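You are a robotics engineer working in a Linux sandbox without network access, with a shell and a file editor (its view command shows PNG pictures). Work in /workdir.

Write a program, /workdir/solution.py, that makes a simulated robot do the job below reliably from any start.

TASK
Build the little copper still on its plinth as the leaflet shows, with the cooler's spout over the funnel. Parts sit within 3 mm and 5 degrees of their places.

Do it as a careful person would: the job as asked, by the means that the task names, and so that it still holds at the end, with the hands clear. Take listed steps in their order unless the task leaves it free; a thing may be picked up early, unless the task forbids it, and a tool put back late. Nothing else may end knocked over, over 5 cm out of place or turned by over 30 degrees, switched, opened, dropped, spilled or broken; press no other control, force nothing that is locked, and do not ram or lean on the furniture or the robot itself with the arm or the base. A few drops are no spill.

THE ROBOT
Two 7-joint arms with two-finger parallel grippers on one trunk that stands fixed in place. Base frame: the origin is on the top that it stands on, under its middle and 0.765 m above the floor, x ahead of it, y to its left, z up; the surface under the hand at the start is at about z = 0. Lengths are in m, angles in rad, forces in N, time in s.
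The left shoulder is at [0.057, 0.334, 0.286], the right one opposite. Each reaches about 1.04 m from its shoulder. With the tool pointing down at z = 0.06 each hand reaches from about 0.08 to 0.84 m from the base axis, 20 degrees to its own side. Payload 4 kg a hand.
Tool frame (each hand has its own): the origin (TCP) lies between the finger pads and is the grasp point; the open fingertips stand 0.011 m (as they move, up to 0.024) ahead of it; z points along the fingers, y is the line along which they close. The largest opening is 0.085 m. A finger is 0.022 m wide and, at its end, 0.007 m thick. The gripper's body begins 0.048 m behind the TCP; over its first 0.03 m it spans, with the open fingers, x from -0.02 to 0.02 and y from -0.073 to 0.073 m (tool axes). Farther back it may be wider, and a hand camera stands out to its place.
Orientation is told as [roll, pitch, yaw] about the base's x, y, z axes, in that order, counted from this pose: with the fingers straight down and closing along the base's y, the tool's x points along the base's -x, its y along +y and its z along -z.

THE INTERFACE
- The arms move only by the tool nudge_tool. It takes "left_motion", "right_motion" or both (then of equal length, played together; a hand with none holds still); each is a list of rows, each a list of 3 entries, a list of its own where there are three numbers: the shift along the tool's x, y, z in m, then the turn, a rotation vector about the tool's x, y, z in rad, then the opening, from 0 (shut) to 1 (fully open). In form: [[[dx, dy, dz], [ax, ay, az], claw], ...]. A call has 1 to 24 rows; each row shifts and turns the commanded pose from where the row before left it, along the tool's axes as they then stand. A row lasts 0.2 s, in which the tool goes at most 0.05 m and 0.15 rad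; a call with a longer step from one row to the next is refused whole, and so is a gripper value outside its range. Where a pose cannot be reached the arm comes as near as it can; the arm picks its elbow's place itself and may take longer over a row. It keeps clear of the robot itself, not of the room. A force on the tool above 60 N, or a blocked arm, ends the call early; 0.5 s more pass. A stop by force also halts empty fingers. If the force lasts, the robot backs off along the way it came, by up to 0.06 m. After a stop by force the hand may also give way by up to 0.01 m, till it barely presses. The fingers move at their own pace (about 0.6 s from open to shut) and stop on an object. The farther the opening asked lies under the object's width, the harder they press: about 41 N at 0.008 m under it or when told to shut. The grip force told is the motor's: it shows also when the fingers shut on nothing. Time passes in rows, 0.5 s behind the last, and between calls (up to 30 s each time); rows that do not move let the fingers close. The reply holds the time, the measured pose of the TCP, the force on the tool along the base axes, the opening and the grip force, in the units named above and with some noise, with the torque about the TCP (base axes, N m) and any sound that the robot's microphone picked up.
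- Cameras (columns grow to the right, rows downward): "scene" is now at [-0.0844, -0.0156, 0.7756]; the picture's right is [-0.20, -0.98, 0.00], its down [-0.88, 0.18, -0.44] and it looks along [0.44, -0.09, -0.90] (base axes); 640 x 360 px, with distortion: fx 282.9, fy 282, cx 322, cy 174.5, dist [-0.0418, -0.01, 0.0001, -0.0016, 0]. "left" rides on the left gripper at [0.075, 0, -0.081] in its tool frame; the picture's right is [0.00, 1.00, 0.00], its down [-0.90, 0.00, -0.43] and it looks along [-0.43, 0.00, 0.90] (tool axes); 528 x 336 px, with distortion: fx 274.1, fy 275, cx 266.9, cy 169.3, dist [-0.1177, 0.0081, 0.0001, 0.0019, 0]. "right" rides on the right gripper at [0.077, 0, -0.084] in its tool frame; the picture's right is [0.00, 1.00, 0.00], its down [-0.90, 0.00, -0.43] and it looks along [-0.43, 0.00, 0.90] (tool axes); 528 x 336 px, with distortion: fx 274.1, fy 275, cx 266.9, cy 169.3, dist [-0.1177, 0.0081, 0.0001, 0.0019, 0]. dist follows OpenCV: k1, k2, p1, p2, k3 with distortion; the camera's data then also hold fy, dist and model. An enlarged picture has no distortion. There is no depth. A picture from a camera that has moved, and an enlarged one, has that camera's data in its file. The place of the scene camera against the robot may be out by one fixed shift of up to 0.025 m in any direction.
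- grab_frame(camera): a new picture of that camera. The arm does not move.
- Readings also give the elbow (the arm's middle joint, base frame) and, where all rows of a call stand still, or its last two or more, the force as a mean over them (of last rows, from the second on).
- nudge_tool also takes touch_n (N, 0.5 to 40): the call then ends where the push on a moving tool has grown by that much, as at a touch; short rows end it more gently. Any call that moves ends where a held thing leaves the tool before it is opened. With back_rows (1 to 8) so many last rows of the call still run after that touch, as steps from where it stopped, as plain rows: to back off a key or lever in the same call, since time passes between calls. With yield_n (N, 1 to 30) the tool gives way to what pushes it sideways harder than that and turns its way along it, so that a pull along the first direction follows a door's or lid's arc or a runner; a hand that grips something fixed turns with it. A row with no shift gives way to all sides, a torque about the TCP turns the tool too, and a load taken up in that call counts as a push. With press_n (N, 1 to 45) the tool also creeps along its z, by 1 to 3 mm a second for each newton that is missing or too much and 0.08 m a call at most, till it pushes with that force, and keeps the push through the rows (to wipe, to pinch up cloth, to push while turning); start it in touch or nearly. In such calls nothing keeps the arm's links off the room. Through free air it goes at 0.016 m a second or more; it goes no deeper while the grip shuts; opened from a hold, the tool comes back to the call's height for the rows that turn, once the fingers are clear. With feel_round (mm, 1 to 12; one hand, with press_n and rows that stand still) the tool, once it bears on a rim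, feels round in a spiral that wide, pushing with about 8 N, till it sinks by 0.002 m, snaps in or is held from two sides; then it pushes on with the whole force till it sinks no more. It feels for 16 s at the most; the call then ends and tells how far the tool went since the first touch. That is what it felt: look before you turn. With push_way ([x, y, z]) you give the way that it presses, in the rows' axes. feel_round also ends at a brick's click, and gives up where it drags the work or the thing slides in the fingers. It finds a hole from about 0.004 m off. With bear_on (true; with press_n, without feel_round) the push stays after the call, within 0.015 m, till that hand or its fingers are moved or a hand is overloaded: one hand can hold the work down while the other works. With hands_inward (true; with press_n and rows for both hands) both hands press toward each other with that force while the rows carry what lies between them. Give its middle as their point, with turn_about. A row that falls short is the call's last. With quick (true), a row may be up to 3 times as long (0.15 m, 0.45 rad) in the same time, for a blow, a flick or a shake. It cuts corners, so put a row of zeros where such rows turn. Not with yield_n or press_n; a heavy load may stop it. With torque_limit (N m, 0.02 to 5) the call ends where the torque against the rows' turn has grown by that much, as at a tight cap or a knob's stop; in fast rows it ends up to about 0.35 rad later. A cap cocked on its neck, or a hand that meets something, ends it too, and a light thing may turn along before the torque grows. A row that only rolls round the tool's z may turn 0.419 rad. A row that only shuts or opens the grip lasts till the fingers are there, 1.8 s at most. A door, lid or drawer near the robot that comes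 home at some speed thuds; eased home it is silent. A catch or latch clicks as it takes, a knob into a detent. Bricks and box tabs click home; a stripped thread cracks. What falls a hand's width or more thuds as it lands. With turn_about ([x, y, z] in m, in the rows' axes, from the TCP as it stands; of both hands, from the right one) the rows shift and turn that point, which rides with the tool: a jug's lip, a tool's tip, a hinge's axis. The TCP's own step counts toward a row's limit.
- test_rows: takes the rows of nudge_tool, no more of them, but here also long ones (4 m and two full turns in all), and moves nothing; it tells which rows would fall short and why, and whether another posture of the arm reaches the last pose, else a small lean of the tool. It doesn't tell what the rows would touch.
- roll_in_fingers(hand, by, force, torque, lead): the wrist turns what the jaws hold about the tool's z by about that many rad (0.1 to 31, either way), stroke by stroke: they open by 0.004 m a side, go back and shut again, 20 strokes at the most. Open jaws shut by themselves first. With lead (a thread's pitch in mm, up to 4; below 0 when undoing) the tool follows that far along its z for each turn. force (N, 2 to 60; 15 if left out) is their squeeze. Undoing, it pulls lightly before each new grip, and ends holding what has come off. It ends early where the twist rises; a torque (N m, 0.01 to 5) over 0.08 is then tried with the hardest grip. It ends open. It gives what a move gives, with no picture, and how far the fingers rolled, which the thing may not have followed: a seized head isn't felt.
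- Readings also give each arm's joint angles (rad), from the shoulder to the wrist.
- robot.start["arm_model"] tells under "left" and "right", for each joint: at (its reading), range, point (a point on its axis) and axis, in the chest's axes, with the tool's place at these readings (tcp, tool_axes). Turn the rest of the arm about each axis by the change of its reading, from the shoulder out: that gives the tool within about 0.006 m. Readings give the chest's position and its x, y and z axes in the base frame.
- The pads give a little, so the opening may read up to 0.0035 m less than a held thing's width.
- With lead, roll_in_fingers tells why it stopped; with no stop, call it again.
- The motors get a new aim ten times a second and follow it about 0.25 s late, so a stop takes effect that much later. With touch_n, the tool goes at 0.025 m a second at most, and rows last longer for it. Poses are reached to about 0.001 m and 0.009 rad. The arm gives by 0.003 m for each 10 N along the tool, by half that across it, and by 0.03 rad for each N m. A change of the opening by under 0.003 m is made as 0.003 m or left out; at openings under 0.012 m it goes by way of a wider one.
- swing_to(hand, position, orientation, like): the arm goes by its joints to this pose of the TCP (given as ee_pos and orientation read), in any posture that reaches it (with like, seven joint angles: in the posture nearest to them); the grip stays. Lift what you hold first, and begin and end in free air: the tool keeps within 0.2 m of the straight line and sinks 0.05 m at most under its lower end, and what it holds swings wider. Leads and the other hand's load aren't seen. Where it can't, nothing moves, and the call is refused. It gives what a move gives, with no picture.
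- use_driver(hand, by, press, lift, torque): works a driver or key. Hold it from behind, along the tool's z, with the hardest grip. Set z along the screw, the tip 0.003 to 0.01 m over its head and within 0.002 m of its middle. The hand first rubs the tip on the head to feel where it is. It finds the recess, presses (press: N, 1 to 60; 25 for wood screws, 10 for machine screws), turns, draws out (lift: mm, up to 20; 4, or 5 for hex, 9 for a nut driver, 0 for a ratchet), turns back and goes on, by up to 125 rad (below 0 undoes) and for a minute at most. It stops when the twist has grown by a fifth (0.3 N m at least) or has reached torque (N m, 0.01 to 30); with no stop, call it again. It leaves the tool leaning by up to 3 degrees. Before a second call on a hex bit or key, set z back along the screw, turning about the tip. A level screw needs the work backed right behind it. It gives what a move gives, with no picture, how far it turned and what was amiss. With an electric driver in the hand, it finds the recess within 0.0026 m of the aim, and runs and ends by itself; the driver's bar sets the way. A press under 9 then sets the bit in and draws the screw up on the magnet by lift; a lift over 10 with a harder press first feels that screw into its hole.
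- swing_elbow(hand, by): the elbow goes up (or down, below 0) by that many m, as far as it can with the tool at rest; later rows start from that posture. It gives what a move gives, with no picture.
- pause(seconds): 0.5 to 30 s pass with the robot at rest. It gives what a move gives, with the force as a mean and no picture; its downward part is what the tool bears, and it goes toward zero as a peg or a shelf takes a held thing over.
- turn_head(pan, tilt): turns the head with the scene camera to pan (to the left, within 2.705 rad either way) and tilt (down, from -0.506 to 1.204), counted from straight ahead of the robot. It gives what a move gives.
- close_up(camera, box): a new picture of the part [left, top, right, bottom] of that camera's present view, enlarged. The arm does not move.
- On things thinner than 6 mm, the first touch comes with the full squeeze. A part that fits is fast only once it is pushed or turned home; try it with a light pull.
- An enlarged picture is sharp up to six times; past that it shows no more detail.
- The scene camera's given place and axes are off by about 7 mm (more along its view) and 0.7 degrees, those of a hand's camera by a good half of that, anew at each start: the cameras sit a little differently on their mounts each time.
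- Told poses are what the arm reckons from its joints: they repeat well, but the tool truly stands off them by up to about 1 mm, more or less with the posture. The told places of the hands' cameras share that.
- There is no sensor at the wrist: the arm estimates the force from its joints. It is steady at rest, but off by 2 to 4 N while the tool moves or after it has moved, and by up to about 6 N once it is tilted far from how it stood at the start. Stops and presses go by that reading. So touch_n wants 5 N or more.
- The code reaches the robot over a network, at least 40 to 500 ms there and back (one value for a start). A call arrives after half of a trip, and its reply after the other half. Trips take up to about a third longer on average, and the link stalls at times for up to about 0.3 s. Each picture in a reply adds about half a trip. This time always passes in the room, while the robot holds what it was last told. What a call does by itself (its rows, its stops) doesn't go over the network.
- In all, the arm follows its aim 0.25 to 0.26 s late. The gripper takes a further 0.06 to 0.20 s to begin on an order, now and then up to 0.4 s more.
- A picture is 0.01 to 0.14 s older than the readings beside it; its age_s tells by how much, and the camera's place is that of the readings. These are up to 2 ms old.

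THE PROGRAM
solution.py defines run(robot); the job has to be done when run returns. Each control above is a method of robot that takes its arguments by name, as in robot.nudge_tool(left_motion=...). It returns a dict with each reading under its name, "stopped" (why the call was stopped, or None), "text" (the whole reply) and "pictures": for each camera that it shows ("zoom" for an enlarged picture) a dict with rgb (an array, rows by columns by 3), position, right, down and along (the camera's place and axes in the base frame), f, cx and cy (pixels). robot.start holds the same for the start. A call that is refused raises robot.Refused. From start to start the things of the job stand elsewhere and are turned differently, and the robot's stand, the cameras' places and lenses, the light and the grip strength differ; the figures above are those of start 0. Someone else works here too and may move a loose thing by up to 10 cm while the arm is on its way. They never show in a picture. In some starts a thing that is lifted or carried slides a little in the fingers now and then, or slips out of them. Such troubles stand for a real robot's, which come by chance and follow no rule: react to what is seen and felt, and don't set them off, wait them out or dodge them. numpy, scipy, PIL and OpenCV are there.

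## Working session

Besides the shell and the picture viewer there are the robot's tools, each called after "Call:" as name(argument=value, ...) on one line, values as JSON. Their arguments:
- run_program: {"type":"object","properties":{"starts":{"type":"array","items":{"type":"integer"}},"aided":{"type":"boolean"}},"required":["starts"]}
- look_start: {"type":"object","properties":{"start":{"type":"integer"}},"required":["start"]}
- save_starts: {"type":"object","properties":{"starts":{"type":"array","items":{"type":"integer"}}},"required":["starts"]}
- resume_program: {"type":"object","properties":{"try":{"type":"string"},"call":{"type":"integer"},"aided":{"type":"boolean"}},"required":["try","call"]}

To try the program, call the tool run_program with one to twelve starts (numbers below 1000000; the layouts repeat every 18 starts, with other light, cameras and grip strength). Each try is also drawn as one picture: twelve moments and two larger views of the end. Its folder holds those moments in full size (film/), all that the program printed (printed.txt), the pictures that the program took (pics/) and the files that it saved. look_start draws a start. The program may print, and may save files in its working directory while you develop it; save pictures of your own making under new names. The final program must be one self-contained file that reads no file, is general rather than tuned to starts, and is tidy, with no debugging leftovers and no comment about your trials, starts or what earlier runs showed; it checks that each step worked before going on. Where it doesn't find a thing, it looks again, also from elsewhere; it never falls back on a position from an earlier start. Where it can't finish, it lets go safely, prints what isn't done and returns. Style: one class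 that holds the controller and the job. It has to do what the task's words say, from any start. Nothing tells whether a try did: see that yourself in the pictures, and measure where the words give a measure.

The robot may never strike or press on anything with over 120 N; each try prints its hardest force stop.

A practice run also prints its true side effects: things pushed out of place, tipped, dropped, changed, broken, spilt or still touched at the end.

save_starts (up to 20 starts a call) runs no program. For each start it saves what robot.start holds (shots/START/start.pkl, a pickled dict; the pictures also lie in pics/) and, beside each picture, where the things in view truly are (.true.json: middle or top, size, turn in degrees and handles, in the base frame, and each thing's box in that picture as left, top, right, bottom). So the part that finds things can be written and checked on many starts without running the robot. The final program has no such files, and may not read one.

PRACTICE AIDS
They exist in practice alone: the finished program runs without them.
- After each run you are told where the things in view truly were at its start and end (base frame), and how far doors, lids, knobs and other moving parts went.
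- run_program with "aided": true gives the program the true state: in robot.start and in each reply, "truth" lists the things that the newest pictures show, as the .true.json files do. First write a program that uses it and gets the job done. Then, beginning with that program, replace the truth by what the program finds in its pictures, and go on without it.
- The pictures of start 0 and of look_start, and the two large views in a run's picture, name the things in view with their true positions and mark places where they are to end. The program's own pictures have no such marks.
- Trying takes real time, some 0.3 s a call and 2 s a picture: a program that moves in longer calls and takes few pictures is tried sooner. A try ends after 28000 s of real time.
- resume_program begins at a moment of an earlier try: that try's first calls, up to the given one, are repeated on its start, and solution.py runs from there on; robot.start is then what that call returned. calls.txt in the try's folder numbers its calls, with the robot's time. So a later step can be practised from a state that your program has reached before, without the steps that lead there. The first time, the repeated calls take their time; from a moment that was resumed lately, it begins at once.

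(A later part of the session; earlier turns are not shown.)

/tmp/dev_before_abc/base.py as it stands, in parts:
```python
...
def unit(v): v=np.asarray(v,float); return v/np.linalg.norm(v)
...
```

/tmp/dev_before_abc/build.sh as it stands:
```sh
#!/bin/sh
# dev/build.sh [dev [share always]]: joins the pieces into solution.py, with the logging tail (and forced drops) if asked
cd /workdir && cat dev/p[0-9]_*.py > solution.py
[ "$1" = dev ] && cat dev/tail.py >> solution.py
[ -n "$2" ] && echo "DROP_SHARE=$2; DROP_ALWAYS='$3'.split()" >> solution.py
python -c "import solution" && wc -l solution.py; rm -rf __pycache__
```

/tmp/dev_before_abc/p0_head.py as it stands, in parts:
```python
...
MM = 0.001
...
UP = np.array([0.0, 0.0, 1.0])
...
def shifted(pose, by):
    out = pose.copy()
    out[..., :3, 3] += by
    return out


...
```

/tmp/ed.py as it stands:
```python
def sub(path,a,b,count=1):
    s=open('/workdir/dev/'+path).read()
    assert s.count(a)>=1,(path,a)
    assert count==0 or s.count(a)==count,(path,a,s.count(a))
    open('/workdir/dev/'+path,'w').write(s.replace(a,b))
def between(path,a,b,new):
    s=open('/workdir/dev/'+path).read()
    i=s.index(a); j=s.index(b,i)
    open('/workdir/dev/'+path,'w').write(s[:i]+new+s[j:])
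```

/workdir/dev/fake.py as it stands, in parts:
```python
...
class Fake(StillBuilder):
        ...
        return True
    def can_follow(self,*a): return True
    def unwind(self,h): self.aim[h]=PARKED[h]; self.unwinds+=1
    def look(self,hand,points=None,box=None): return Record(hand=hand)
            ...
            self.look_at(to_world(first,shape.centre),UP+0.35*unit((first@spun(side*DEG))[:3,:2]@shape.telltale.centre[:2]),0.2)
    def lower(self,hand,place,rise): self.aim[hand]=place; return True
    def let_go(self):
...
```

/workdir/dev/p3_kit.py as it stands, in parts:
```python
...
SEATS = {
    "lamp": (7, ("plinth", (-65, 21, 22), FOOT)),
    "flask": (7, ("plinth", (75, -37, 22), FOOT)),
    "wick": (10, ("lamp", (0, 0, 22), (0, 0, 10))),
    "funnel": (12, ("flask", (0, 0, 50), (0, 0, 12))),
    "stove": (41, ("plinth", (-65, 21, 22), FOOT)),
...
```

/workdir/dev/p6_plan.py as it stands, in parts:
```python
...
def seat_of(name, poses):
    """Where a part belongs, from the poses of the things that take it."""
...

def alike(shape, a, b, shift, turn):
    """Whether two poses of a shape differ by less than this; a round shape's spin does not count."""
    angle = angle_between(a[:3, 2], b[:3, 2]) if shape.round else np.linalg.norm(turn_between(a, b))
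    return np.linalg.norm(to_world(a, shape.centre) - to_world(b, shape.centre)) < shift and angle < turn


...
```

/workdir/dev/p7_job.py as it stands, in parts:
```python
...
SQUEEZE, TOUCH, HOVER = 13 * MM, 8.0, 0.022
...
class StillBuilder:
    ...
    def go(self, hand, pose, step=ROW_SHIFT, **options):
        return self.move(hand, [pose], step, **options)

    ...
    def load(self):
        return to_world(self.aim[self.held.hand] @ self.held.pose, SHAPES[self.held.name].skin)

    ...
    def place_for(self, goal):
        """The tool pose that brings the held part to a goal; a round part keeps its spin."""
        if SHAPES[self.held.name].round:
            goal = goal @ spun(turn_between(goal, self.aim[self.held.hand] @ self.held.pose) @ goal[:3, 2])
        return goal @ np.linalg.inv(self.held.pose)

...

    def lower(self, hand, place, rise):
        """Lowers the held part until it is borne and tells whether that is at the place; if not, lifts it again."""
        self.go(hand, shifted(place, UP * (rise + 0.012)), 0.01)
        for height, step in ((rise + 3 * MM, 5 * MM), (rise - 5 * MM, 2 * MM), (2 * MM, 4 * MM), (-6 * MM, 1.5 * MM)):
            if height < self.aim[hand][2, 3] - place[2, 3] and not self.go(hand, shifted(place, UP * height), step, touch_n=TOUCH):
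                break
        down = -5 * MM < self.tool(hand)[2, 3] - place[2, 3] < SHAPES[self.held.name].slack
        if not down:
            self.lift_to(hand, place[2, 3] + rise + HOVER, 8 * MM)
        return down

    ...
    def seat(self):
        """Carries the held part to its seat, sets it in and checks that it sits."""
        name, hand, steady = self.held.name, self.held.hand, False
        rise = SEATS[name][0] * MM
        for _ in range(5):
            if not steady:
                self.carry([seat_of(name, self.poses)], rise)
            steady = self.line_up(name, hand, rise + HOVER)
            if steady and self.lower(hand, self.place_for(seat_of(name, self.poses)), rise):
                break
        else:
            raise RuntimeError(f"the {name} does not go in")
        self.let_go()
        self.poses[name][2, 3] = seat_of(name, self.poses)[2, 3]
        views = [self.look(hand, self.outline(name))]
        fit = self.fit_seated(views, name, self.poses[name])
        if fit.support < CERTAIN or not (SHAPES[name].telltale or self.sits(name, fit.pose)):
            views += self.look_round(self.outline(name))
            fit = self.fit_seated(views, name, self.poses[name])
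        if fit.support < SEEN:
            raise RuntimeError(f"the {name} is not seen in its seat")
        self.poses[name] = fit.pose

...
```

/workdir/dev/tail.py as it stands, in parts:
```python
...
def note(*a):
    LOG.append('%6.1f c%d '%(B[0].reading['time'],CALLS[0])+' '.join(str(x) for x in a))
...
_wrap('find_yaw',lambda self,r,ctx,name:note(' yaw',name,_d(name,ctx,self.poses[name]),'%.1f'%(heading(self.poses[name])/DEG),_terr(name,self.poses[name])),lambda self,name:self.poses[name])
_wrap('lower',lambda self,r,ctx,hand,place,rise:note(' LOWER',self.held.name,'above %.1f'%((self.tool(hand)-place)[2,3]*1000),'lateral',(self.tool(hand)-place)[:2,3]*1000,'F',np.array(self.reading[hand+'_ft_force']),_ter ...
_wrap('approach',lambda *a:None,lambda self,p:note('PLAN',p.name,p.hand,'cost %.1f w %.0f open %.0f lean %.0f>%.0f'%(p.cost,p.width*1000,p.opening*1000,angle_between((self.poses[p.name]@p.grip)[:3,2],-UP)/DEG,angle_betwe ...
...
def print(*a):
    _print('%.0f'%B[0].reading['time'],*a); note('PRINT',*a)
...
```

```bash
cd /workdir; for r in 018_start4 018_start9 019_start3 019_start6 019_start13 019_start16 019_start17 020_start5 020_start7 020_start14 020_start15 022_start0 022_start12; do echo $r; grep -E " standing (plinth|stove|boiler|column|head|pipe|thermometer|basket) .*truth" runs/$r/log.txt | sed -E 's/.* standing ([a-z]+) .*truth d (\[[^]]*\]).*/\1 \2/; s/  +/ /g' | tr '\n' ';' | cut -c1-520; echo; done
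```

```text
018_start4
plinth [-0.16 0.06 -0.89];plinth [ 1.23 0.21 -0.88];plinth [ 0.71 -0.39 -0.88];stove [-0.54 -0.62 -0.52];plinth [ 0.17 -0.36 -0.88];stove [ 0.34 -0.2 -0.52];boiler [-0.2 0.26 -0.51];boiler [-0.71 0.07 -0.5 ];boiler [ 0.64 -0.19 -0.5 ];column [-0.01 0.19 0.49];column [-0. 0.31 0.5 ];basket [ 0.09 -0.13 -0.5 ];column [-0.86 -0.59 0.5 ];head [-0.82 -0.22 -0. ];head [-0.35 -0.17 -0. ];pipe [ 1. 0.2 -0.73];pipe [ 0.96 1.3 -0.73];thermometer [ 0.28 1.62 -0.25];

018_start9
plinth [ 0.94 0.5 -0.83];plinth [ 1.4 -0.05 -0.82];plinth [ 1.84 -0.64 -0.82];stove [ 1.1 -0.48 -0.47];plinth [ 2.25 -0.79 -0.82];stove [-0.53 0.74 -0.47];boiler [-0.3 0.33 -0.45];plinth [ 1.27 -0.87 -0.83];boiler [ 0.61 -0.79 -0.43];stove [ 0.14 -0.74 -0.43];boiler [ 0.86 -0.53 -0.41];boiler [ 0.69 0.45 -0.41];column [ 0.47 -0.21 0.58];column [0.09 0.23 0.59];basket [-0.11 0.33 -0.41];column [ 1.38 -0.65 0.58];head [ 1.24 -0.18 0.08];head [ 0.78 -0.08 0.08];pipe [ 1.47 -0.34 -0.67];pipe [-0.59 0.04 -0.67];thermome

019_start3
plinth [ 1.85 -0.34 -0.85];plinth [ 1.02 0.2 -0.85];plinth [ 1.68 0.26 -0.85];stove [-0.28 0.28 -0.48];plinth [ 1.45 -0.31 -0.85];stove [-0.41 0.81 -0.49];boiler [ 0.32 0.01 -0.47];boiler [ 0.79 -0.32 -0.46];boiler [ 0.52 0.04 -0.46];column [0.35 0.13 0.53];column [0.29 0.41 0.53];basket [-0.08 0.53 -0.46];column [ 1.14 -0.07 0.53];head [ 0.57 -0.66 0.03];head [ 0.05 -0.59 0.03];pipe [ 1.59 -0.52 -0.72];pipe [ 0.67 -0.83 -0.72];thermometer [ 0.92 -0.16 -0.17];

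019_start6
plinth [ 1.38 -0.38 -0.9 ];plinth [ 1.79 0.28 -0.89];plinth [ 1.63 0.29 -0.89];stove [ 0.2 -0.18 -0.56];plinth [ 1.66 0.49 -0.89];stove [ 0.02 0.02 -0.54];boiler [ 0.47 -0.51 -0.53];boiler [ 0.49 -0.34 -0.54];boiler [ 0.47 -0.44 -0.54];column [0.55 0.05 0.45];column [0.43 0.29 0.45];basket [ 0.47 0.02 -0.55];column [0.61 0.71 0.45];head [ 0.05 0.65 -0.06];head [ 0.14 0.7 -0.05];pipe [ 1.12 0.99 -0.75];pipe [ 0.58 0.38 -0.75];thermometer [ 0.96 0.13 -0.27];

019_start13
plinth [ 0.99 -0.23 -0.89];plinth [ 0.97 -0.48 -0.88];plinth [ 1.06 -0.47 -0.89];plinth [ 1.05 0.04 -0.89];stove [ 0.44 -0.34 -0.59];plinth [ 1.21 -0.3 -0.89];stove [-0.07 -1.07 -0.56];boiler [-0.13 -1.04 -0.56];boiler [-0.31 -0.58 -0.56];boiler [ 0.24 -1.05 -0.57];column [ 1.6 -0.28 0.43];column [ 0.34 -0.48 0.43];basket [ 0.46 -0.73 -0.57];column [ 0.04 -0.23 0.43];head [ 0.43 -0.64 -0.08];head [ 0.31 -0.24 -0.07];pipe [ 0.47 3.09 -0.76];pipe [ 0.34 0.68 -0.76];thermometer [0.07 0.24 0.28];

019_start16
plinth [ 1.38 0.27 -0.93];plinth [ 1.43 0.35 -0.93];plinth [ 1.65 0.4 -0.93];stove [ 0.53 0.75 -0.58];plinth [ 1.01 1.27 -0.92];stove [ 0.26 0.81 -0.56];boiler [ 0.71 0.43 -0.55];boiler [ 0.76 0.47 -0.54];boiler [ 0.71 0.32 -0.54];column [0.28 0.35 0.45];column [-0.06 0.66 0.46];basket [ 0.83 0.53 -0.54];column [-0.39 1.37 0.45];head [-0.05 0.9 -0.05];head [ 0.09 1.11 -0.05];pipe [ 1.31 1.13 -0.79];pipe [ 0.88 0.93 -0.79];thermometer [ 0.95 0.67 -0.25];

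019_start17
plinth [ 1.63 0.3 -0.89];plinth [ 1.93 -0.05 -0.88];plinth [ 1.4 -0.15 -0.88];stove [ 0.05 0.15 -0.52];plinth [ 1.52 -0.33 -0.88];stove [ 0.75 -0.28 -0.54];boiler [ 0.2 -0.47 -0.53];boiler [ 0.27 -0.42 -0.53];plinth [ 1.66 0.38 -0.88];boiler [ 1.44 -0.31 -0.49];stove [-0.07 0.78 -0.52];boiler [ 1.52 -0.1 -0.5 ];column [ 1.01 -0.29 0.49];plinth [ 1.84 0.35 -0.88];column [ 0.99 -0.56 0.52];boiler [ 0.59 -0.49 -0.48];stove [ 0.04 0.73 -0.5 ];basket [ -91.87 -128.33 134.51];plinth [ 1.67 0.35 -0.89];column [ 1.07 -0.27

020_start5
plinth [-0.15 -0.77 -0.9 ];plinth [ 0.94 -0.37 -0.89];plinth [ 0.94 -0.48 -0.88];plinth [ 0.64 -0.13 -0.88];stove [-1.11 -0.14 -0.49];plinth [ 0.84 -0.45 -0.88];plinth [ 1.07 -1.37 -0.88];stove [-1.68 -0.12 -0.48];boiler [-0.91 -0.03 -0.47];boiler [-0.44 -0.06 -0.47];boiler [-0.92 -0.12 -0.47];column [-1.18 -0.43 0.53];plinth [ 0.07 -1.82 -0.89];column [-1.45 -0.86 0.56];boiler [-1.32 -0.4 -0.44];stove [-0.46 -1.39 -0.45];basket [-112.87 -273.01 134.57];column [-0.82 -0.57 0.57];basket [-0.93 -0.75 -0.43];column [-

020_start7
plinth [ 0.18 0.03 -0.92];plinth [ 0.1 -0.69 -0.92];plinth [-0.19 0.07 -0.92];stove [-0.92 0.15 -0.65];plinth [-0.03 -0.03 -0.92];stove [-0.54 -0.85 -0.63];boiler [-0.03 -1.35 -0.63];boiler [-0.66 -0.19 -0.62];boiler [-0.55 -0.66 -0.61];column [-0.85 -1.39 0.38];column [-0.89 -1.51 0.39];basket [-0.3 -0.96 -0.61];column [-1.56 -0.61 0.38];head [-1.13 0.52 -0.12];head [-0.72 0.85 -0.12];pipe [-0.28 -0.26 -0.75];pipe [-0. -1.09 -0.75];thermometer [-0.97 -0.92 -0.35];

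020_start14
plinth [-0.6 -0.25 -0.91];plinth [-0.66 -0.16 -0.93];plinth [ 0.17 0.04 -0.93];plinth [ 0.94 0.25 -0.93];stove [ 0.51 0.48 -0.56];plinth [ 0.64 -0.57 -0.93];stove [ 0.19 0.45 -0.55];boiler [ 0.38 -0.12 -0.54];boiler [ 0.76 -0.04 -0.55];boiler [ 0.54 -0.76 -0.55];column [0.2 0.07 0.45];column [-0.17 -0.08 0.45];basket [-0.5 -0.28 -0.55];column [-1.41 -0.21 0.44];head [-1.55 -0.28 -0.06];head [-1.5 0.14 -0.05];pipe [ 0.38 -0.12 -0.82];pipe [ 0.68 1.26 -0.82];thermometer [ 0.45 0.97 -0.55];

020_start15
plinth [ 0.27 -0.59 -0.92];plinth [ 0.53 -1.07 -0.92];plinth [ 0.5 -1.07 -0.91];plinth [ 0.75 -0.69 -0.91];stove [-0.48 -0.33 -0.65];plinth [ 0.55 -1.06 -0.91];stove [-0.81 -0.42 -0.63];stove [-0.92 -0.26 -0.64];boiler [ 0.12 -0.19 -0.63];boiler [ 0.4 -0.17 -0.64];boiler [-0.17 -0.09 -0.64];column [ 0.52 -0.43 0.35];column [ 0.21 -0.06 0.36];basket [-0.17 0.32 -0.64];plinth [ 0.39 -0.72 -0.91];basket [-0.18 0.58 -0.62];column [-0.41 -0.29 0.37];boiler [-0.82 0.75 -0.6 ];stove [-0.45 -0.05 -0.6 ];head [ 51.88 277.36

022_start0
plinth [-0.3 -0.58 -0.93];plinth [-0.25 -0.34 -0.93];plinth [ 0.43 -0.64 -0.92];plinth [ 0.84 -0.15 -0.92];stove [-0.22 -0.42 -0.63];plinth [ 0.55 -0.44 -0.92];stove [-0.61 -0.62 -0.63];plinth [ 0.56 -0.33 -0.92];stove [-0.63 -0.39 -0.64];boiler [-0.56 -0.8 -0.62];boiler [-0.13 -0.64 -0.62];plinth [ 1.01 -0.54 -0.92];boiler [-0.74 -1.05 -0.61];stove [-0.33 -0.69 -0.63];boiler [-0.44 -1.2 -0.61];column [-0.09 -0.42 0.37];column [-0.15 -0.46 0.38];basket [-0.97 -0.79 -0.62];column [-0.22 -1.12 0.38];head [-0.24 -0.99

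022_start12
plinth [ 0.73 0.09 -0.87];plinth [ 1.64 -0.38 -0.87];plinth [ 0.85 -0.04 -0.86];plinth [ 0.76 0.17 -0.86];plinth [ 0.97 -0.29 -0.86];stove [ 0.08 -0.4 -0.64];plinth [ 0.72 0.06 -0.86];stove [ 0.35 -0.96 -0.65];boiler [ 0.25 -0.64 -0.64];plinth [ 0.3 0.62 -0.86];boiler [ 0.19 -0.15 -0.6 ];stove [ 0.45 0.4 -0.61];plinth [ 0.19 0.5 -0.87];boiler [ 0.23 -0.26 -0.55];stove [ 0.46 0.41 -0.56];boiler [ 0.23 -0.56 -0.55];plinth [ 0.41 -0.04 -0.87];boiler [ 0.22 -0.42 -0.51];stove [ 0.52 0.18 -0.52];boiler [ 0.63 -0.41 -0.5
```

```bash
cd /workdir; ls runs/023_start18 runs/023_start18/film | head -40; ls runs/023_start18/pics | wc -l; ls runs | tail -12; cat /tmp/f1.txt; du -sh runs; df -h /workdir | tail -1
```

```text
runs/023_start18:
calls.txt
film
film.png
log.pkl
log.txt
pics
printed.txt
solution.py

runs/023_start18/film:
00_0s.png
01_43s.png
02_74s.png
03_119s.png
04_186s.png
05_267s.png
06_333s.png
07_461s.png
08_574s.png
09_790s.png
10_938s.png
11_1048s.png
280
022_start0
022_start1
022_start12
022_start14
022_start3
022_start9
023_start18
023_start19
023_start20
023_start21
023_start22
023_start23
4.8G	runs
/dev/vda        252G  6.3G   75G   8% /
```

```bash
cd /workdir; export OMP_NUM_THREADS=1 OPENBLAS_NUM_THREADS=1; cat > /tmp/q14.py <<'E'
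import sys,pickle,numpy as np
np.set_printoptions(precision=1,suppress=True,linewidth=200)
for run in sys.argv[1:]:
    L=pickle.load(open(f'/workdir/runs/{run}/log.pkl','rb'))
    def offs(T,names):
        pl=T['plinth']; a=np.radians(pl['yaw']); R=np.array([[np.cos(a),-np.sin(a)],[np.sin(a),np.cos(a)]])
        out=[]
        for n in names:
            nom=(-65,21) if n in('stove','boiler','column','basket','head','thermometer','seal') else (75,21) if n!='pipe' else (5,21)
            d=R.T@((np.array(T[n]['centre'][:2])-pl['centre'][:2])*1000)-nom
            out.append('%s %4.1f,%4.1f'%(n[:3],*d))
        return ' | '.join(out)
    T=L['pics'][-1]['truth']
    print(run[4:].ljust(8),offs(T,'stove boiler column basket head thermometer pedestal coil pipe'.split()))
E
python /tmp/q14.py 018_start4 018_start9 018_start11 019_start3 019_start6 019_start13 019_start16 019_start17 020_start5 020_start7 020_start14 020_start15 022_start0 022_start12 022_start9 022_start14
```

```text
start4   sto -0.6, 0.1 | boi -0.6, 0.1 | col -0.7,-0.9 | bas -1.7,-0.8 | hea -0.7,-0.9 | the -1.7,-1.8 | ped  0.4, 1.7 | coi -0.6,-0.3 | pip -1.7,-1.1
start9   sto  0.6, 1.9 | boi  1.6, 1.9 | col  1.6, 2.9 | bas  2.6, 1.9 | hea  1.6, 2.9 | the  1.5, 4.9 | ped  0.6, 1.3 | coi  1.6, 2.3 | pip  1.6, 3.1
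start11  sto -0.4,-0.1 | boi -0.0,-1.1 | col -0.0,-1.1 | bas -0.6,-2.4 | hea  0.3,-2.0 | the -0.6,-2.4 | ped  0.7, 1.9 | coi  1.0, 0.9 | pip -0.5,-0.4
start3   sto  0.6, 1.9 | boi  0.6, 1.9 | col  1.6, 1.9 | bas  2.6, 1.9 | hea  1.6, 2.9 | the  0.6, 3.9 | ped  0.6, 1.3 | coi  1.6, 2.3 | pip  0.6, 3.1
start6   sto  0.6, 1.9 | boi  0.6, 1.9 | col  0.6, 1.9 | bas  1.6, 1.9 | hea  0.6, 2.9 | the  0.6, 3.9 | ped  0.6, 1.3 | coi  0.6, 0.3 | pip  0.6, 2.1
start13  sto  0.6, 0.9 | boi  1.6, 0.9 | col  1.6, 0.9 | bas  2.6,-0.1 | hea  2.6, 0.9 | the  2.6, 0.9 | ped  0.6, 0.3 | coi  1.6, 0.3 | pip  2.6, 0.1
start16  sto -1.2, 1.1 | boi -1.2, 1.1 | col -2.2, 1.0 | bas -2.3, 2.0 | hea -2.2, 1.0 | the -3.0,-0.1 | ped -1.2, 1.2 | coi -2.3, 2.0 | pip -2.6, 0.5
start17  sto  0.6, 1.9 | boi  0.6, 2.9 | col  0.6, 2.9 | bas  1.6, 2.9 | hea  0.6, 2.9 | the -1.4, 3.8 | ped  0.6, 0.3 | coi  0.6, 0.3 | pip -0.4, 2.1
start5   sto  1.0, 1.8 | boi  1.9, 0.7 | col  1.9, 0.7 | bas  2.9, 0.6 | hea  2.9, 0.6 | the  3.1, 2.6 | ped  0.7, 1.2 | coi  2.6, 0.0 | pip  3.3, 0.3
start7   sto -0.4, 0.9 | boi -0.4,-0.1 | col  0.6,-0.1 | bas -0.4,-1.1 | hea  0.6,-1.1 | the  0.6,-1.1 | ped -0.4, 0.3 | coi  0.7,-0.7 | pip  0.7,-1.9
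start14  sto  0.0,-0.0 | boi -1.0,-1.0 | col -1.0,-1.0 | bas -2.0,-2.0 | hea -1.0,-1.0 | the  0.0,-2.0 | ped  0.0,-0.0 | coi  0.0,-1.0 | pip  0.0,-2.0
start15  sto  0.4,-0.0 | boi  1.3, 0.2 | col  1.6,-0.7 | bas  1.8,-1.7 | hea  1.6,-0.7 | the  2.8,-1.4 | ped  0.8, 1.4 | coi  2.0, 0.7 | pip  1.9,-0.5
start0   sto  0.0, 0.0 | boi  0.0, 0.0 | col  1.0, 0.0 | bas  1.0,-1.0 | hea  1.0, 0.0 | the  3.0, 0.0 | ped  0.0, 2.0 | coi  2.0, 1.0 | pip  2.0, 0.0
start12  sto  0.0, 0.4 | boi  0.0, 0.4 | col  0.1, 1.4 | bas  0.1, 1.4 | hea -0.9, 1.5 | the -0.9, 2.5 | ped -0.7, 1.1 | coi -1.6, 3.2 | pip -0.7, 2.8
start9   sto  0.6, 1.9 | boi  1.6, 1.9 | col  1.6, 1.9 | bas  2.6, 1.9 | hea  1.6, 2.9 | the  2.6, 3.9 | ped  0.6, 1.3 | coi  0.6, 2.3 | pip  1.6, 3.1
start14  sto  0.0,-0.0 | boi -1.0,-1.0 | col -1.0,-1.0 | bas -2.0,-2.0 | hea -1.0,-2.0 | the -1.0,-3.0 | ped  0.0, 1.0 | coi -1.0,-0.0 | pip -1.0,-1.0
```

```bash
cd /workdir; export OMP_NUM_THREADS=1 OPENBLAS_NUM_THREADS=1; cat > /tmp/q15.py <<'E'
import sys,pickle,numpy as np
for run in sys.argv[1:]:
    L=pickle.load(open(f'/workdir/runs/{run}/log.pkl','rb')); print(run)
    last=None
    for p in L['pics']:
        T=p['truth']
        if 'plinth' not in T: continue
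        pl=T['plinth']; a=np.radians(pl['yaw']); R=np.array([[np.cos(a),-np.sin(a)],[np.sin(a),np.cos(a)]])
        out=[]
        for n in 'stove boiler column basket head pipe thermometer coil'.split():
            if n not in T or (p['held'] and p['held']['name']==n): continue
            nom=(-65,22) if n in('stove','boiler','column','basket','head','thermometer','seal') else (75,22) if n!='pipe' else (5,22)
            d=R.T@((np.array(T[n]['centre'][:2])-pl['centre'][:2])*1000)-nom
            if np.abs(d).max()<7: out.append('%s %4.1f,%4.1f%s'%(n[:3],*d,'t%s'%T[n]['tilt'] if T[n].get('tilt') else ''))
        s=' | '.join(out)
        if s!=last and s: print('  %4.0f %s %-6s'%(p['time'],p['hand'][0],(p['held'] or {}).get('name','')[:6]),s)
        last=s
print(T['thermometer'],T['plinth'])
E
python /tmp/q15.py 018_start9 020_start14 019_start16 019_start13 019_start3
```

```text
018_start9
   350 r        sto  0.6, 0.9
   430 l        sto  0.6, 0.9 | boi  1.6, 0.9
   764 r        sto  0.6, 0.9 | boi  1.6, 0.9 | coi  1.6, 1.3
   813 l        sto  0.6, 0.9 | boi  1.6, 0.9 | col  1.6, 0.9 | coi  1.6, 1.3
   848 l        sto  0.6, 0.9 | boi  1.6, 0.9 | col  1.6, 0.9 | bas  2.6, 0.9 | coi  1.6, 1.3
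   890 r        sto  0.6, 0.9 | boi  1.6, 0.9 | col  1.6, 1.9 | bas  2.6, 0.9 | hea  2.6, 1.9 | coi  1.6, 1.3
   930 r        sto  0.6, 0.9 | boi  1.6, 0.9 | col  1.6, 1.9 | bas  2.6, 0.9 | hea  1.6, 1.9 | pip  1.6, 2.1 | coi  1.6, 0.3
   976 l        sto  0.6, 0.9 | boi  1.6, 0.9 | col  1.6, 1.9 | bas  2.6, 0.9 | hea  1.6, 1.9 | pip  1.6, 2.1 | the  1.5, 3.9 | coi  1.6, 1.3
020_start14
   508 l        sto  0.0,-1.0
   598 l        sto  0.0,-1.0 | boi -1.0,-2.0
   817 r        sto  0.0,-1.0 | boi -1.0,-2.0 | coi  0.0,-2.0
   884 l        sto  0.0,-1.0 | boi -1.0,-2.0 | col -1.0,-2.0 | coi  0.0,-2.0
   922 l        sto  0.0,-1.0 | boi -1.0,-2.0 | col -1.0,-2.0 | bas -2.0,-3.0 | coi  0.0,-2.0
   966 r        sto  0.0,-1.0 | boi -1.0,-2.0 | col -1.0,-2.0 | bas -2.0,-3.0 | hea -1.0,-2.0 | coi  0.0,-2.0
  1012 r        sto  0.0,-1.0 | boi -1.0,-2.0 | col -1.0,-2.0 | bas -2.0,-3.0 | hea -1.0,-2.0 | pip  0.0,-3.0 | coi  0.0,-2.0
  1057 l        sto  0.0,-1.0 | boi -1.0,-2.0 | col -1.0,-2.0 | bas -2.0,-3.0 | hea -1.0,-2.0 | pip  0.0,-3.0 | the  0.0,-3.0 | coi  0.0,-2.0
019_start16
   362 l        sto -0.2, 0.2
   453 l        sto -1.2, 0.1 | boi -1.2, 0.1
   684 r        sto -1.2, 0.1 | boi -1.2, 0.1 | coi -2.3, 1.0
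   737 l        sto -0.2, 0.2 | boi -1.2, 0.1 | col -1.3, 1.1 | coi -2.3, 1.0
   778 l        sto -0.2, 0.2 | boi -1.2, 0.1 | col -1.3, 1.1 | bas -2.3, 1.0 | coi -2.3, 1.0
   826 r        sto -1.2, 0.1 | boi -1.2, 0.1 | col -2.2,-0.0 | bas -2.3, 1.0 | hea -2.2,-0.0 | coi -2.3, 1.0
   874 r        sto -1.2, 0.1 | boi -1.2, 0.1 | col -2.2,-0.0 | bas -2.3, 1.0 | hea -2.2,-0.0 | pip -2.6,-0.5 | coi -2.3, 1.0
   924 l        sto -1.2, 0.1 | boi -1.2, 0.1 | col -2.2,-0.0 | bas -2.3, 1.0 | hea -2.2,-0.0 | pip -2.6,-0.5 | the -3.0,-1.1 | coi -2.3, 1.0
019_start13
   584 l        sto -0.4,-0.1
   680 l        sto  0.6,-0.1 | boi  0.6,-0.1
   924 r        sto  0.6,-0.1 | boi  0.6,-0.1 | coi  1.6,-0.7
   994 l        sto  0.6,-0.1 | boi  1.6,-0.1 | col  1.6,-1.1 | coi  1.6,-0.7
  1036 l        sto  0.6,-0.1 | boi  1.6,-0.1 | col  1.6,-1.1 | bas  2.6,-1.1 | coi  1.6,-0.7
  1084 r        sto  0.6,-0.1 | boi  1.6,-0.1 | col  1.6,-1.1 | bas  2.6,-1.1 | hea  1.6,-1.1 | coi  1.6,-0.7
  1132 r        sto  0.6,-0.1 | boi  1.6,-0.1 | col  1.6,-1.1 | bas  2.6,-1.1 | hea  2.6,-0.1 | pip  2.6,-0.9 | coi  1.6,-0.7
  1184 l        sto  0.6,-0.1 | boi  1.6,-0.1 | col  1.6,-0.1 | bas  2.6,-1.1 | hea  2.6,-0.1 | pip  2.6,-0.9 | the  2.6,-0.1 | coi  1.6,-0.7
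019_start3
   420 l        sto  0.6, 0.9
   519 l        sto  0.6, 0.9 | boi  0.6,-0.1
   652 r        sto  0.6, 0.9 | boi  0.6, 0.9
   725 r        sto  0.6, 0.9 | boi  0.6, 0.9 | coi  1.6, 1.3
   780 l        sto  0.6, 0.9 | boi  0.6, 0.9 | col  1.6, 0.9 | coi  1.6, 1.3
   819 l        sto  0.6, 0.9 | boi  0.6, 0.9 | col  1.6, 0.9 | bas  2.6, 0.9 | coi  1.6, 1.3
   867 r        sto  0.6, 0.9 | boi  0.6, 0.9 | col  1.6, 0.9 | bas  2.6, 0.9 | hea  1.6, 1.9 | coi  1.6, 1.3
   912 r        sto  0.6, 0.9 | boi  0.6, 0.9 | col  1.6, 0.9 | bas  2.6, 0.9 | hea  1.6, 0.9 | pip  0.6, 1.1 | coi  1.6, 1.3
   950 r        sto  0.6, 0.9 | boi  0.6, 0.9 | col  1.6, 0.9 | bas  2.6, 0.9 | hea  1.6, 1.9 | pip  0.6, 2.1 | the  0.6, 2.9 | coi  1.6, 1.3
{'name': 'still thermometer', 'centre': [0.301, 0.018, 0.251], 'size': [0.026, 0.026, 0.023], 'yaw': 15.0, 'tilt': 0, 'foot_top_z': [0.239, 0.262]} {'name': 'copper still plinth', 'centre': [0.275, -0.046, 0.015], 'size': [0.26, 0.14, 0.029], 'yaw': -91.0, 'tilt': 0, 'foot_top_z': [0.0, 0.029]}
```

```bash
cd /workdir; export OMP_NUM_THREADS=1 OPENBLAS_NUM_THREADS=1; cat > /tmp/e1.py <<'E'
import sys; sys.path.insert(0,'/tmp')
from ed import *
sub('p6_plan.py','''def alike(shape''','''def centring(name, poses):
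    """A small shift from a part's seat toward its place in a still without play, so that the play does not add up."""
    ideal = {"plinth": poses["plinth"]}
    for part in SEATS:
        ideal[part] = seat_of(part, ideal)
    gap = (ideal[name] - seat_of(name, poses))[:3, 3] * [1, 1, 0]
    return unit(gap) * min(np.linalg.norm(gap), 1.2 * MM)


def alike(shape''')
between('p7_job.py','    def lower(self','        down = ','''    def lower(self, hand, place, rise, aside=0):
        """Lowers the held part until it is borne, shifting it aside once it has entered,
        and tells whether that is at the place; if not, lifts it again."""
        self.go(hand, shifted(place, UP * (rise + 0.012)), 0.01)
        for offset, step in ((UP * (rise + 3 * MM), 5 * MM), (UP * (rise - 5 * MM), 2 * MM),
                             (aside + UP * 2 * MM, 4 * MM), (aside - UP * 6 * MM, 1.5 * MM)):
            if not self.go(hand, shifted(place, offset), step, touch_n=TOUCH):
                break
''')
sub('p7_job.py','self.place_for(seat_of(name, self.poses)), rise):','self.place_for(seat_of(name, self.poses)), rise, centring(name, self.poses)):')
sub('tail.py',"lambda self,r,ctx,hand,place,rise:note(' LOWER',self.held.name,","lambda self,r,ctx,hand,place,rise,aside=np.zeros(3):note(' LOWER',self.held.name,'aside',aside[:2]*1000,")
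sub('fake.py','def lower(self,hand,place,rise)','def lower(self,hand,place,rise,aside=0)')
sub('fake.py',"    def can_follow(self,*a): return True\n","")
E
python /tmp/e1.py; dev/build.sh dev; timeout 300 python dev/fake.py 023_start23
```

```text
1928 solution.py
023_start23
The still is built.
   lampR2 flasR1 wickR3 funnL5 funnL1 stovL1 pedeR2 boilL0 tubR0 sealL4 coilL1 coluL0 baskL1 headR0 pipeR0 therL1 | unwinds 0 room 0.04 74s
```

Call:
run_program(starts=[41,24,26,27,29,30])

```text
start 41: the program ran to its end; ended at 2322 s after 811 calls; force stops 0; side effects: none; picture: runs/024_start41/film.png
truly, at the start (base frame, m): copper still plinth middle [0.277, 0.019, 0.015], turned -84.0 degrees; spirit lamp middle [0.212, 0.228, 0.019], turned -91.0 degrees; wick holder middle [0.18, 0.288, 0.023], turned -145.0 degrees; still stove middle [0.196, 0.376, 0.035], turned -108.0 degrees; still boiler middle [0.392, 0.399, 0.046], turned -63.0 degrees; still seal ring middle [0.278, 0.364, 0.013], turned 8.0 degrees; still column middle [0.466, 0.291, 0.029], turned 96.0 degrees; lavender basket middle [0.386, 0.266, 0.034], turned -157.0 degrees; still head middle [0.331, -0.204, 0.038], turned -91.0 degrees; lavender water flask middle [0.247, -0.192, 0.033], turned 54.0 degrees; tiny enamel funnel middle [0.137, -0.309, 0.011], turned 68.0 degrees; cooler pedestal middle [0.198, -0.425, 0.022], turned -164.0 degrees; little cooler tub middle [0.319, -0.39, 0.043], turned 149.0 degrees; cooling coil middle [0.146, -0.195, 0.042], turned 89.0 degrees; swan neck pipe middle [0.414, -0.279, 0.051], turned -91.0 degrees; still thermometer middle [0.326, 0.296, 0.02], turned -85.0 degrees
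truly, at the end (base frame, m): copper still plinth middle [0.277, 0.019, 0.015], turned -84.0 degrees; wick holder middle [0.292, 0.087, 0.049], turned -148.0 degrees; still stove middle [0.293, 0.086, 0.049], turned -102.0 degrees; still boiler middle [0.456, 0.907, -0.273], turned 96.0 degrees; still seal ring middle [0.278, 0.364, 0.013], turned 8.0 degrees; still column middle [0.484, 0.287, 0.027], turned 95.0 degrees; lavender basket middle [0.386, 0.266, 0.034], turned -157.0 degrees; still head middle [0.331, -0.204, 0.038], turned -91.0 degrees; lavender water flask middle [0.249, -0.059, 0.047], turned 60.0 degrees; tiny enamel funnel middle [0.248, -0.058, 0.075], turned 104.0 degrees; cooler pedestal middle [0.307, -0.054, 0.062], turned 106.0 degrees; little cooler tub middle [0.319, -0.39, 0.043], turned 149.0 degrees; cooling coil middle [0.146, -0.195, 0.042], turned 89.0 degrees; swan neck pipe middle [0.414, -0.279, 0.051], turned -91.0 degrees; still thermometer middle [0.326, 0.296, 0.02], turned -85.0 degrees
446 the boiler slipped out of the fingers
736 the boiler is not found
1045 the boiler is not found
1356 the boiler is not found
1668 the boiler is not found
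1976 the boiler is not found
2288 the boiler is not found
2322 Not built in: boiler, tub, seal, coil, column, basket, head, pipe, thermometer
built 6 sim 2322 real 3177

start 24: the program ran to its end; ended at 1197 s after 643 calls; force stops 0; side effects: none; picture: runs/024_start24/film.png
truly, at the start (base frame, m): copper still plinth middle [0.275, 0.004, 0.015], turned -91.0 degrees; spirit lamp middle [0.281, 0.401, 0.017], turned -58.0 degrees; wick holder middle [0.193, 0.261, 0.023], turned -161.0 degrees; still stove middle [0.209, 0.359, 0.035], turned -91.0 degrees; still boiler middle [0.412, 0.409, 0.042], turned -151.0 degrees; still seal ring middle [0.4, 0.175, 0.013], turned 164.0 degrees; still column middle [0.297, 0.209, 0.031], turned -91.0 degrees; lavender basket middle [0.441, 0.257, 0.034], turned 102.0 degrees; still head middle [0.328, -0.195, 0.038], turned -94.0 degrees; lavender water flask middle [0.163, -0.171, 0.033], turned 38.0 degrees; tiny enamel funnel middle [0.33, -0.26, 0.023], turned -177.0 degrees; cooler pedestal middle [0.184, -0.332, 0.048], turned -94.0 degrees; little cooler tub middle [0.289, -0.374, 0.042], turned 63.0 degrees; cooling coil middle [0.232, -0.197, 0.045], turned 106.0 degrees; swan neck pipe middle [0.407, -0.275, 0.051], turned -94.0 degrees; still thermometer middle [0.344, 0.267, 0.02], turned -20.0 degrees
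truly, at the end (base frame, m): copper still plinth middle [0.275, 0.004, 0.015], turned -91.0 degrees; still stove middle [0.298, 0.069, 0.049], turned -108.0 degrees; still boiler middle [0.299, 0.07, 0.106], turned -157.0 degrees; still seal ring middle [0.299, 0.07, 0.13], turned 162.0 degrees; still column middle [0.298, 0.069, 0.157], turned -92.0 degrees; lavender basket middle [0.298, 0.069, 0.169], turned 101.0 degrees; still head middle [0.298, 0.069, 0.203], turned -97.0 degrees; lavender water flask middle [0.238, -0.07, 0.047], turned 37.0 degrees; tiny enamel funnel middle [0.237, -0.069, 0.075], turned -178.0 degrees; cooler pedestal middle [0.296, -0.071, 0.062], turned -100.0 degrees; little cooler tub middle [0.28, -0.071, 0.129], turned -92.0 degrees; cooling coil middle [0.297, -0.072, 0.143], turned -90.0 degrees; swan neck pipe middle [0.297, -0.001, 0.212], turned -90.0 degrees; still thermometer middle [0.298, 0.068, 0.251], turned 69.0 degrees
638 the coil slipped out of the fingers
933 the head slipped out of the fingers
1197 The still is built.
built 15 sim 1197 real 1606

start 26: the program ran to its end; ended at 1101 s after 613 calls; force stops 0; side effects: none; picture: runs/024_start26/film.png
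truly, at the start (base frame, m): copper still plinth middle [0.274, 0.06, 0.015], turned -97.0 degrees; spirit lamp middle [0.223, 0.258, 0.019], turned -90.0 degrees; wick holder middle [0.188, 0.311, 0.023], turned 126.0 degrees; still stove middle [0.2, 0.392, 0.035], turned 158.0 degrees; still boiler middle [0.447, 0.388, 0.046], turned -180.0 degrees; still seal ring middle [0.312, 0.407, 0.013], turned -90.0 degrees; still column middle [0.338, 0.33, 0.031], turned -79.0 degrees; lavender basket middle [0.395, 0.249, 0.034], turned -136.0 degrees; still head middle [0.331, -0.154, 0.038], turned -91.0 degrees; lavender water flask middle [0.253, -0.124, 0.033], turned 155.0 degrees; tiny enamel funnel middle [0.151, -0.229, 0.015], turned 161.0 degrees; cooler pedestal middle [0.194, -0.297, 0.048], turned -91.0 degrees; little cooler tub middle [0.314, -0.303, 0.042], turned -76.0 degrees; cooling coil middle [0.237, -0.208, 0.045], turned -9.0 degrees; swan neck pipe middle [0.414, -0.229, 0.051], turned -91.0 degrees; still thermometer middle [0.236, 0.316, 0.02], turned -25.0 degrees
truly, at the end (base frame, m): copper still plinth middle [0.275, 0.06, 0.015], turned -97.0 degrees; still stove middle [0.305, 0.121, 0.049], turned 139.0 degrees; still boiler middle [0.305, 0.121, 0.106], turned 173.0 degrees; still seal ring middle [0.306, 0.12, 0.13], turned -102.0 degrees; still column middle [0.306, 0.121, 0.157], turned -88.0 degrees; lavender basket middle [0.306, 0.12, 0.169], turned -148.0 degrees; still head middle [0.306, 0.121, 0.203], turned -99.0 degrees; lavender water flask middle [0.229, -0.009, 0.047], turned 148.0 degrees; tiny enamel funnel middle [0.23, -0.01, 0.075], turned 148.0 degrees; cooler pedestal middle [0.287, -0.018, 0.062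], turned -69.0 degrees; little cooler tub middle [0.272, -0.015, 0.128], turned -97.0 degrees; cooling coil middle [0.286, -0.017, 0.143], turned -97.0 degrees; swan neck pipe middle [0.297, 0.052, 0.212], turned -98.0 degrees; still thermometer middle [0.308, 0.121, 0.251], turned 42.0 degrees
351 the stove slipped out of the fingers
567 the tub is not where it was
1100 The still is built.
built 15 sim 1100 real 1492

start 27: the program ran to its end; ended at 848 s after 498 calls; force stops 0; side effects: none; picture: runs/024_start27/film.png
truly, at the start (base frame, m): copper still plinth middle [0.275, -0.096, 0.015], turned -91.0 degrees; spirit lamp middle [0.378, 0.232, 0.019], turned -27.0 degrees; wick holder middle [0.215, 0.177, 0.023], turned -84.0 degrees; still stove middle [0.182, 0.246, 0.035], turned -79.0 degrees; still boiler middle [0.471, 0.289, 0.042], turned -168.0 degrees; still seal ring middle [0.293, 0.271, 0.013], turned -102.0 degrees; still column middle [0.349, 0.094, 0.031], turned -67.0 degrees; lavender basket middle [0.415, 0.134, 0.034], turned -84.0 degrees; still head middle [0.331, -0.304, 0.038], turned -91.0 degrees; lavender water flask middle [0.218, -0.295, 0.033], turned 72.0 degrees; tiny enamel funnel middle [0.157, -0.249, 0.011], turned -58.0 degrees; little cooler tub middle [0.296, -0.466, 0.042], turned 0.0 degrees; cooling coil middle [0.271, -0.372, 0.045], turned -91.0 degrees; swan neck pipe middle [0.414, -0.379, 0.051], turned -91.0 degrees; still thermometer middle [0.289, 0.186, 0.02], turned -84.0 degrees; little copper still leaflet middle [0.59, -0.064, 0.133], turned -83.0 degrees
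truly, at the end (base frame, m): copper still plinth middle [0.275, -0.096, 0.015], turned -91.0 degrees; spirit lamp middle [0.298, -0.031, 0.033], turned -30.0 degrees; still stove middle [0.299, -0.031, 0.049], turned -78.0 degrees; still boiler middle [0.299, -0.03, 0.106], turned -170.0 degrees; still seal ring middle [0.298, -0.03, 0.13], turned -102.0 degrees; still column middle [0.299, -0.029, 0.157], turned -69.0 degrees; lavender basket middle [0.3, -0.029, 0.169], turned -85.0 degrees; still head middle [0.298, -0.029, 0.203], turned -93.0 degrees; lavender water flask middle [0.238, -0.17, 0.047], turned 71.0 degrees; tiny enamel funnel middle [0.238, -0.171, 0.075], turned -30.0 degrees; cooler pedestal middle [0.296, -0.17, 0.062], turned 1.0 degrees; little cooler tub middle [0.28, -0.17, 0.128], turned -91.0 degrees; cooling coil middle [0.295, -0.169, 0.143], turned -91.0 degrees; swan neck pipe middle [0.297, -0.098, 0.212], turned -91.0 degrees; still thermometer middle [0.298, -0.028, 0.251], turned 19.0 degrees; right little copper still parts board middle [0.299, -0.377, 0.035], turned -91.0 degrees
847 The still is built.
built 15 sim 847 real 1325

start 29: the program ran to its end; ended at 940 s after 517 calls; force stops 0; side effects: none; picture: runs/024_start29/film.png
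truly, at the start (base frame, m): copper still plinth middle [0.304, 0.002, 0.015], turned 71.0 degrees; spirit lamp middle [0.232, 0.222, 0.019], turned -72.0 degrees; wick holder middle [0.213, 0.328, 0.023], turned 4.0 degrees; still stove middle [0.201, 0.407, 0.031], turned -167.0 degrees; still boiler middle [0.43, 0.352, 0.046], turned -138.0 degrees; still seal ring middle [0.319, 0.355, 0.013], turned -92.0 degrees; still column middle [0.315, 0.207, 0.031], turned -92.0 degrees; lavender basket middle [0.45, 0.24, 0.034], turned -1.0 degrees; still head middle [0.327, -0.199, 0.038], turned -89.0 degrees; lavender water flask middle [0.181, -0.213, 0.033], turned 6.0 degrees; tiny enamel funnel middle [0.188, -0.269, 0.023], turned -89.0 degrees; cooler pedestal middle [0.255, -0.195, 0.048], turned 8.0 degrees; little cooler tub middle [0.237, -0.359, 0.042], turned 74.0 degrees; cooling coil middle [0.356, -0.372, 0.045], turned 89.0 degrees; swan neck pipe middle [0.413, -0.271, 0.051], turned -89.0 degrees; still thermometer middle [0.374, 0.22, 0.02], turned -111.0 degrees
truly, at the end (base frame, m): copper still plinth middle [0.304, 0.002, 0.015], turned 71.0 degrees; spirit lamp middle [0.262, -0.053, 0.033], turned -75.0 degrees; still stove middle [0.262, -0.052, 0.049], turned -171.0 degrees; still boiler middle [0.261, -0.052, 0.106], turned -142.0 degrees; still seal ring middle [0.261, -0.053, 0.13], turned -96.0 degrees; still column middle [0.261, -0.053, 0.157], turned -96.0 degrees; lavender basket middle [0.261, -0.052, 0.169], turned -5.0 degrees; still head middle [0.261, -0.053, 0.203], turned -92.0 degrees; lavender water flask middle [0.362, 0.062, 0.047], turned 0.0 degrees; tiny enamel funnel middle [0.362, 0.062, 0.075], turned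 -90.0 degrees; cooler pedestal middle [0.306, 0.08, 0.062], turned 5.0 degrees; little cooler tub middle [0.321, 0.075, 0.129], turned 72.0 degrees; cooling coil middle [0.305, 0.08, 0.143], turned 72.0 degrees; swan neck pipe middle [0.283, 0.013, 0.212], turned 71.0 degrees; still thermometer middle [0.26, -0.053, 0.251], turned -40.0 degrees
940 The still is built.
built 15 sim 940 real 1313

start 30: the program ran to its end; ended at 1073 s after 642 calls; force stops 0; side effects: none; picture: runs/024_start30/film.png
truly, at the start (base frame, m): copper still plinth middle [0.268, 0.015, 0.015], turned -87.0 degrees; spirit lamp middle [0.205, 0.21, 0.019], turned -91.0 degrees; wick holder middle [0.137, 0.311, 0.012], turned -46.0 degrees; still stove middle [0.179, 0.381, 0.033], turned -156.0 degrees; still boiler middle [0.466, 0.341, 0.043], turned -63.0 degrees; still seal ring middle [0.297, 0.357, 0.013], turned -91.0 degrees; still column middle [0.297, 0.209, 0.031], turned -91.0 degrees; lavender basket middle [0.395, 0.215, 0.034], turned -91.0 degrees; still head middle [0.31, -0.188, 0.038], turned 53.0 degrees; lavender water flask middle [0.171, -0.171, 0.033], turned -69.0 degrees; tiny enamel funnel middle [0.374, -0.271, 0.023], turned 176.0 degrees; cooler pedestal middle [0.202, -0.298, 0.048], turned -80.0 degrees; little cooler tub middle [0.314, -0.353, 0.042], turned -76.0 degrees; cooling coil middle [0.271, -0.272, 0.045], turned -91.0 degrees; swan neck pipe middle [0.414, -0.279, 0.051], turned -91.0 degrees; still thermometer middle [0.32, 0.273, 0.02], turned -144.0 degrees
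truly, at the end (base frame, m): copper still plinth middle [0.268, 0.015, 0.015], turned -87.0 degrees; still stove middle [0.286, 0.081, 0.049], turned -153.0 degrees; still boiler middle [0.285, 0.081, 0.106], turned -58.0 degrees; still seal ring middle [0.285, 0.081, 0.13], turned -88.0 degrees; still column middle [0.286, 0.081, 0.157], turned -87.0 degrees; lavender basket middle [0.286, 0.081, 0.169], turned -87.0 degrees; still head middle [0.286, 0.081, 0.203], turned 56.0 degrees; lavender water flask middle [0.236, -0.061, 0.047], turned -65.0 degrees; tiny enamel funnel middle [0.236, -0.062, 0.075], turned 179.0 degrees; cooler pedestal middle [0.294, -0.059, 0.062], turned -47.0 degrees; little cooler tub middle [0.278, -0.06, 0.128], turned -87.0 degrees; cooling coil middle [0.295, -0.059, 0.143], turned -87.0 degrees; swan neck pipe middle [0.291, 0.012, 0.212], turned -87.0 degrees; still thermometer middle [0.287, 0.082, 0.251], turned 177.0 degrees
1072 The still is built.
built 15 sim 1072 real 1517
```

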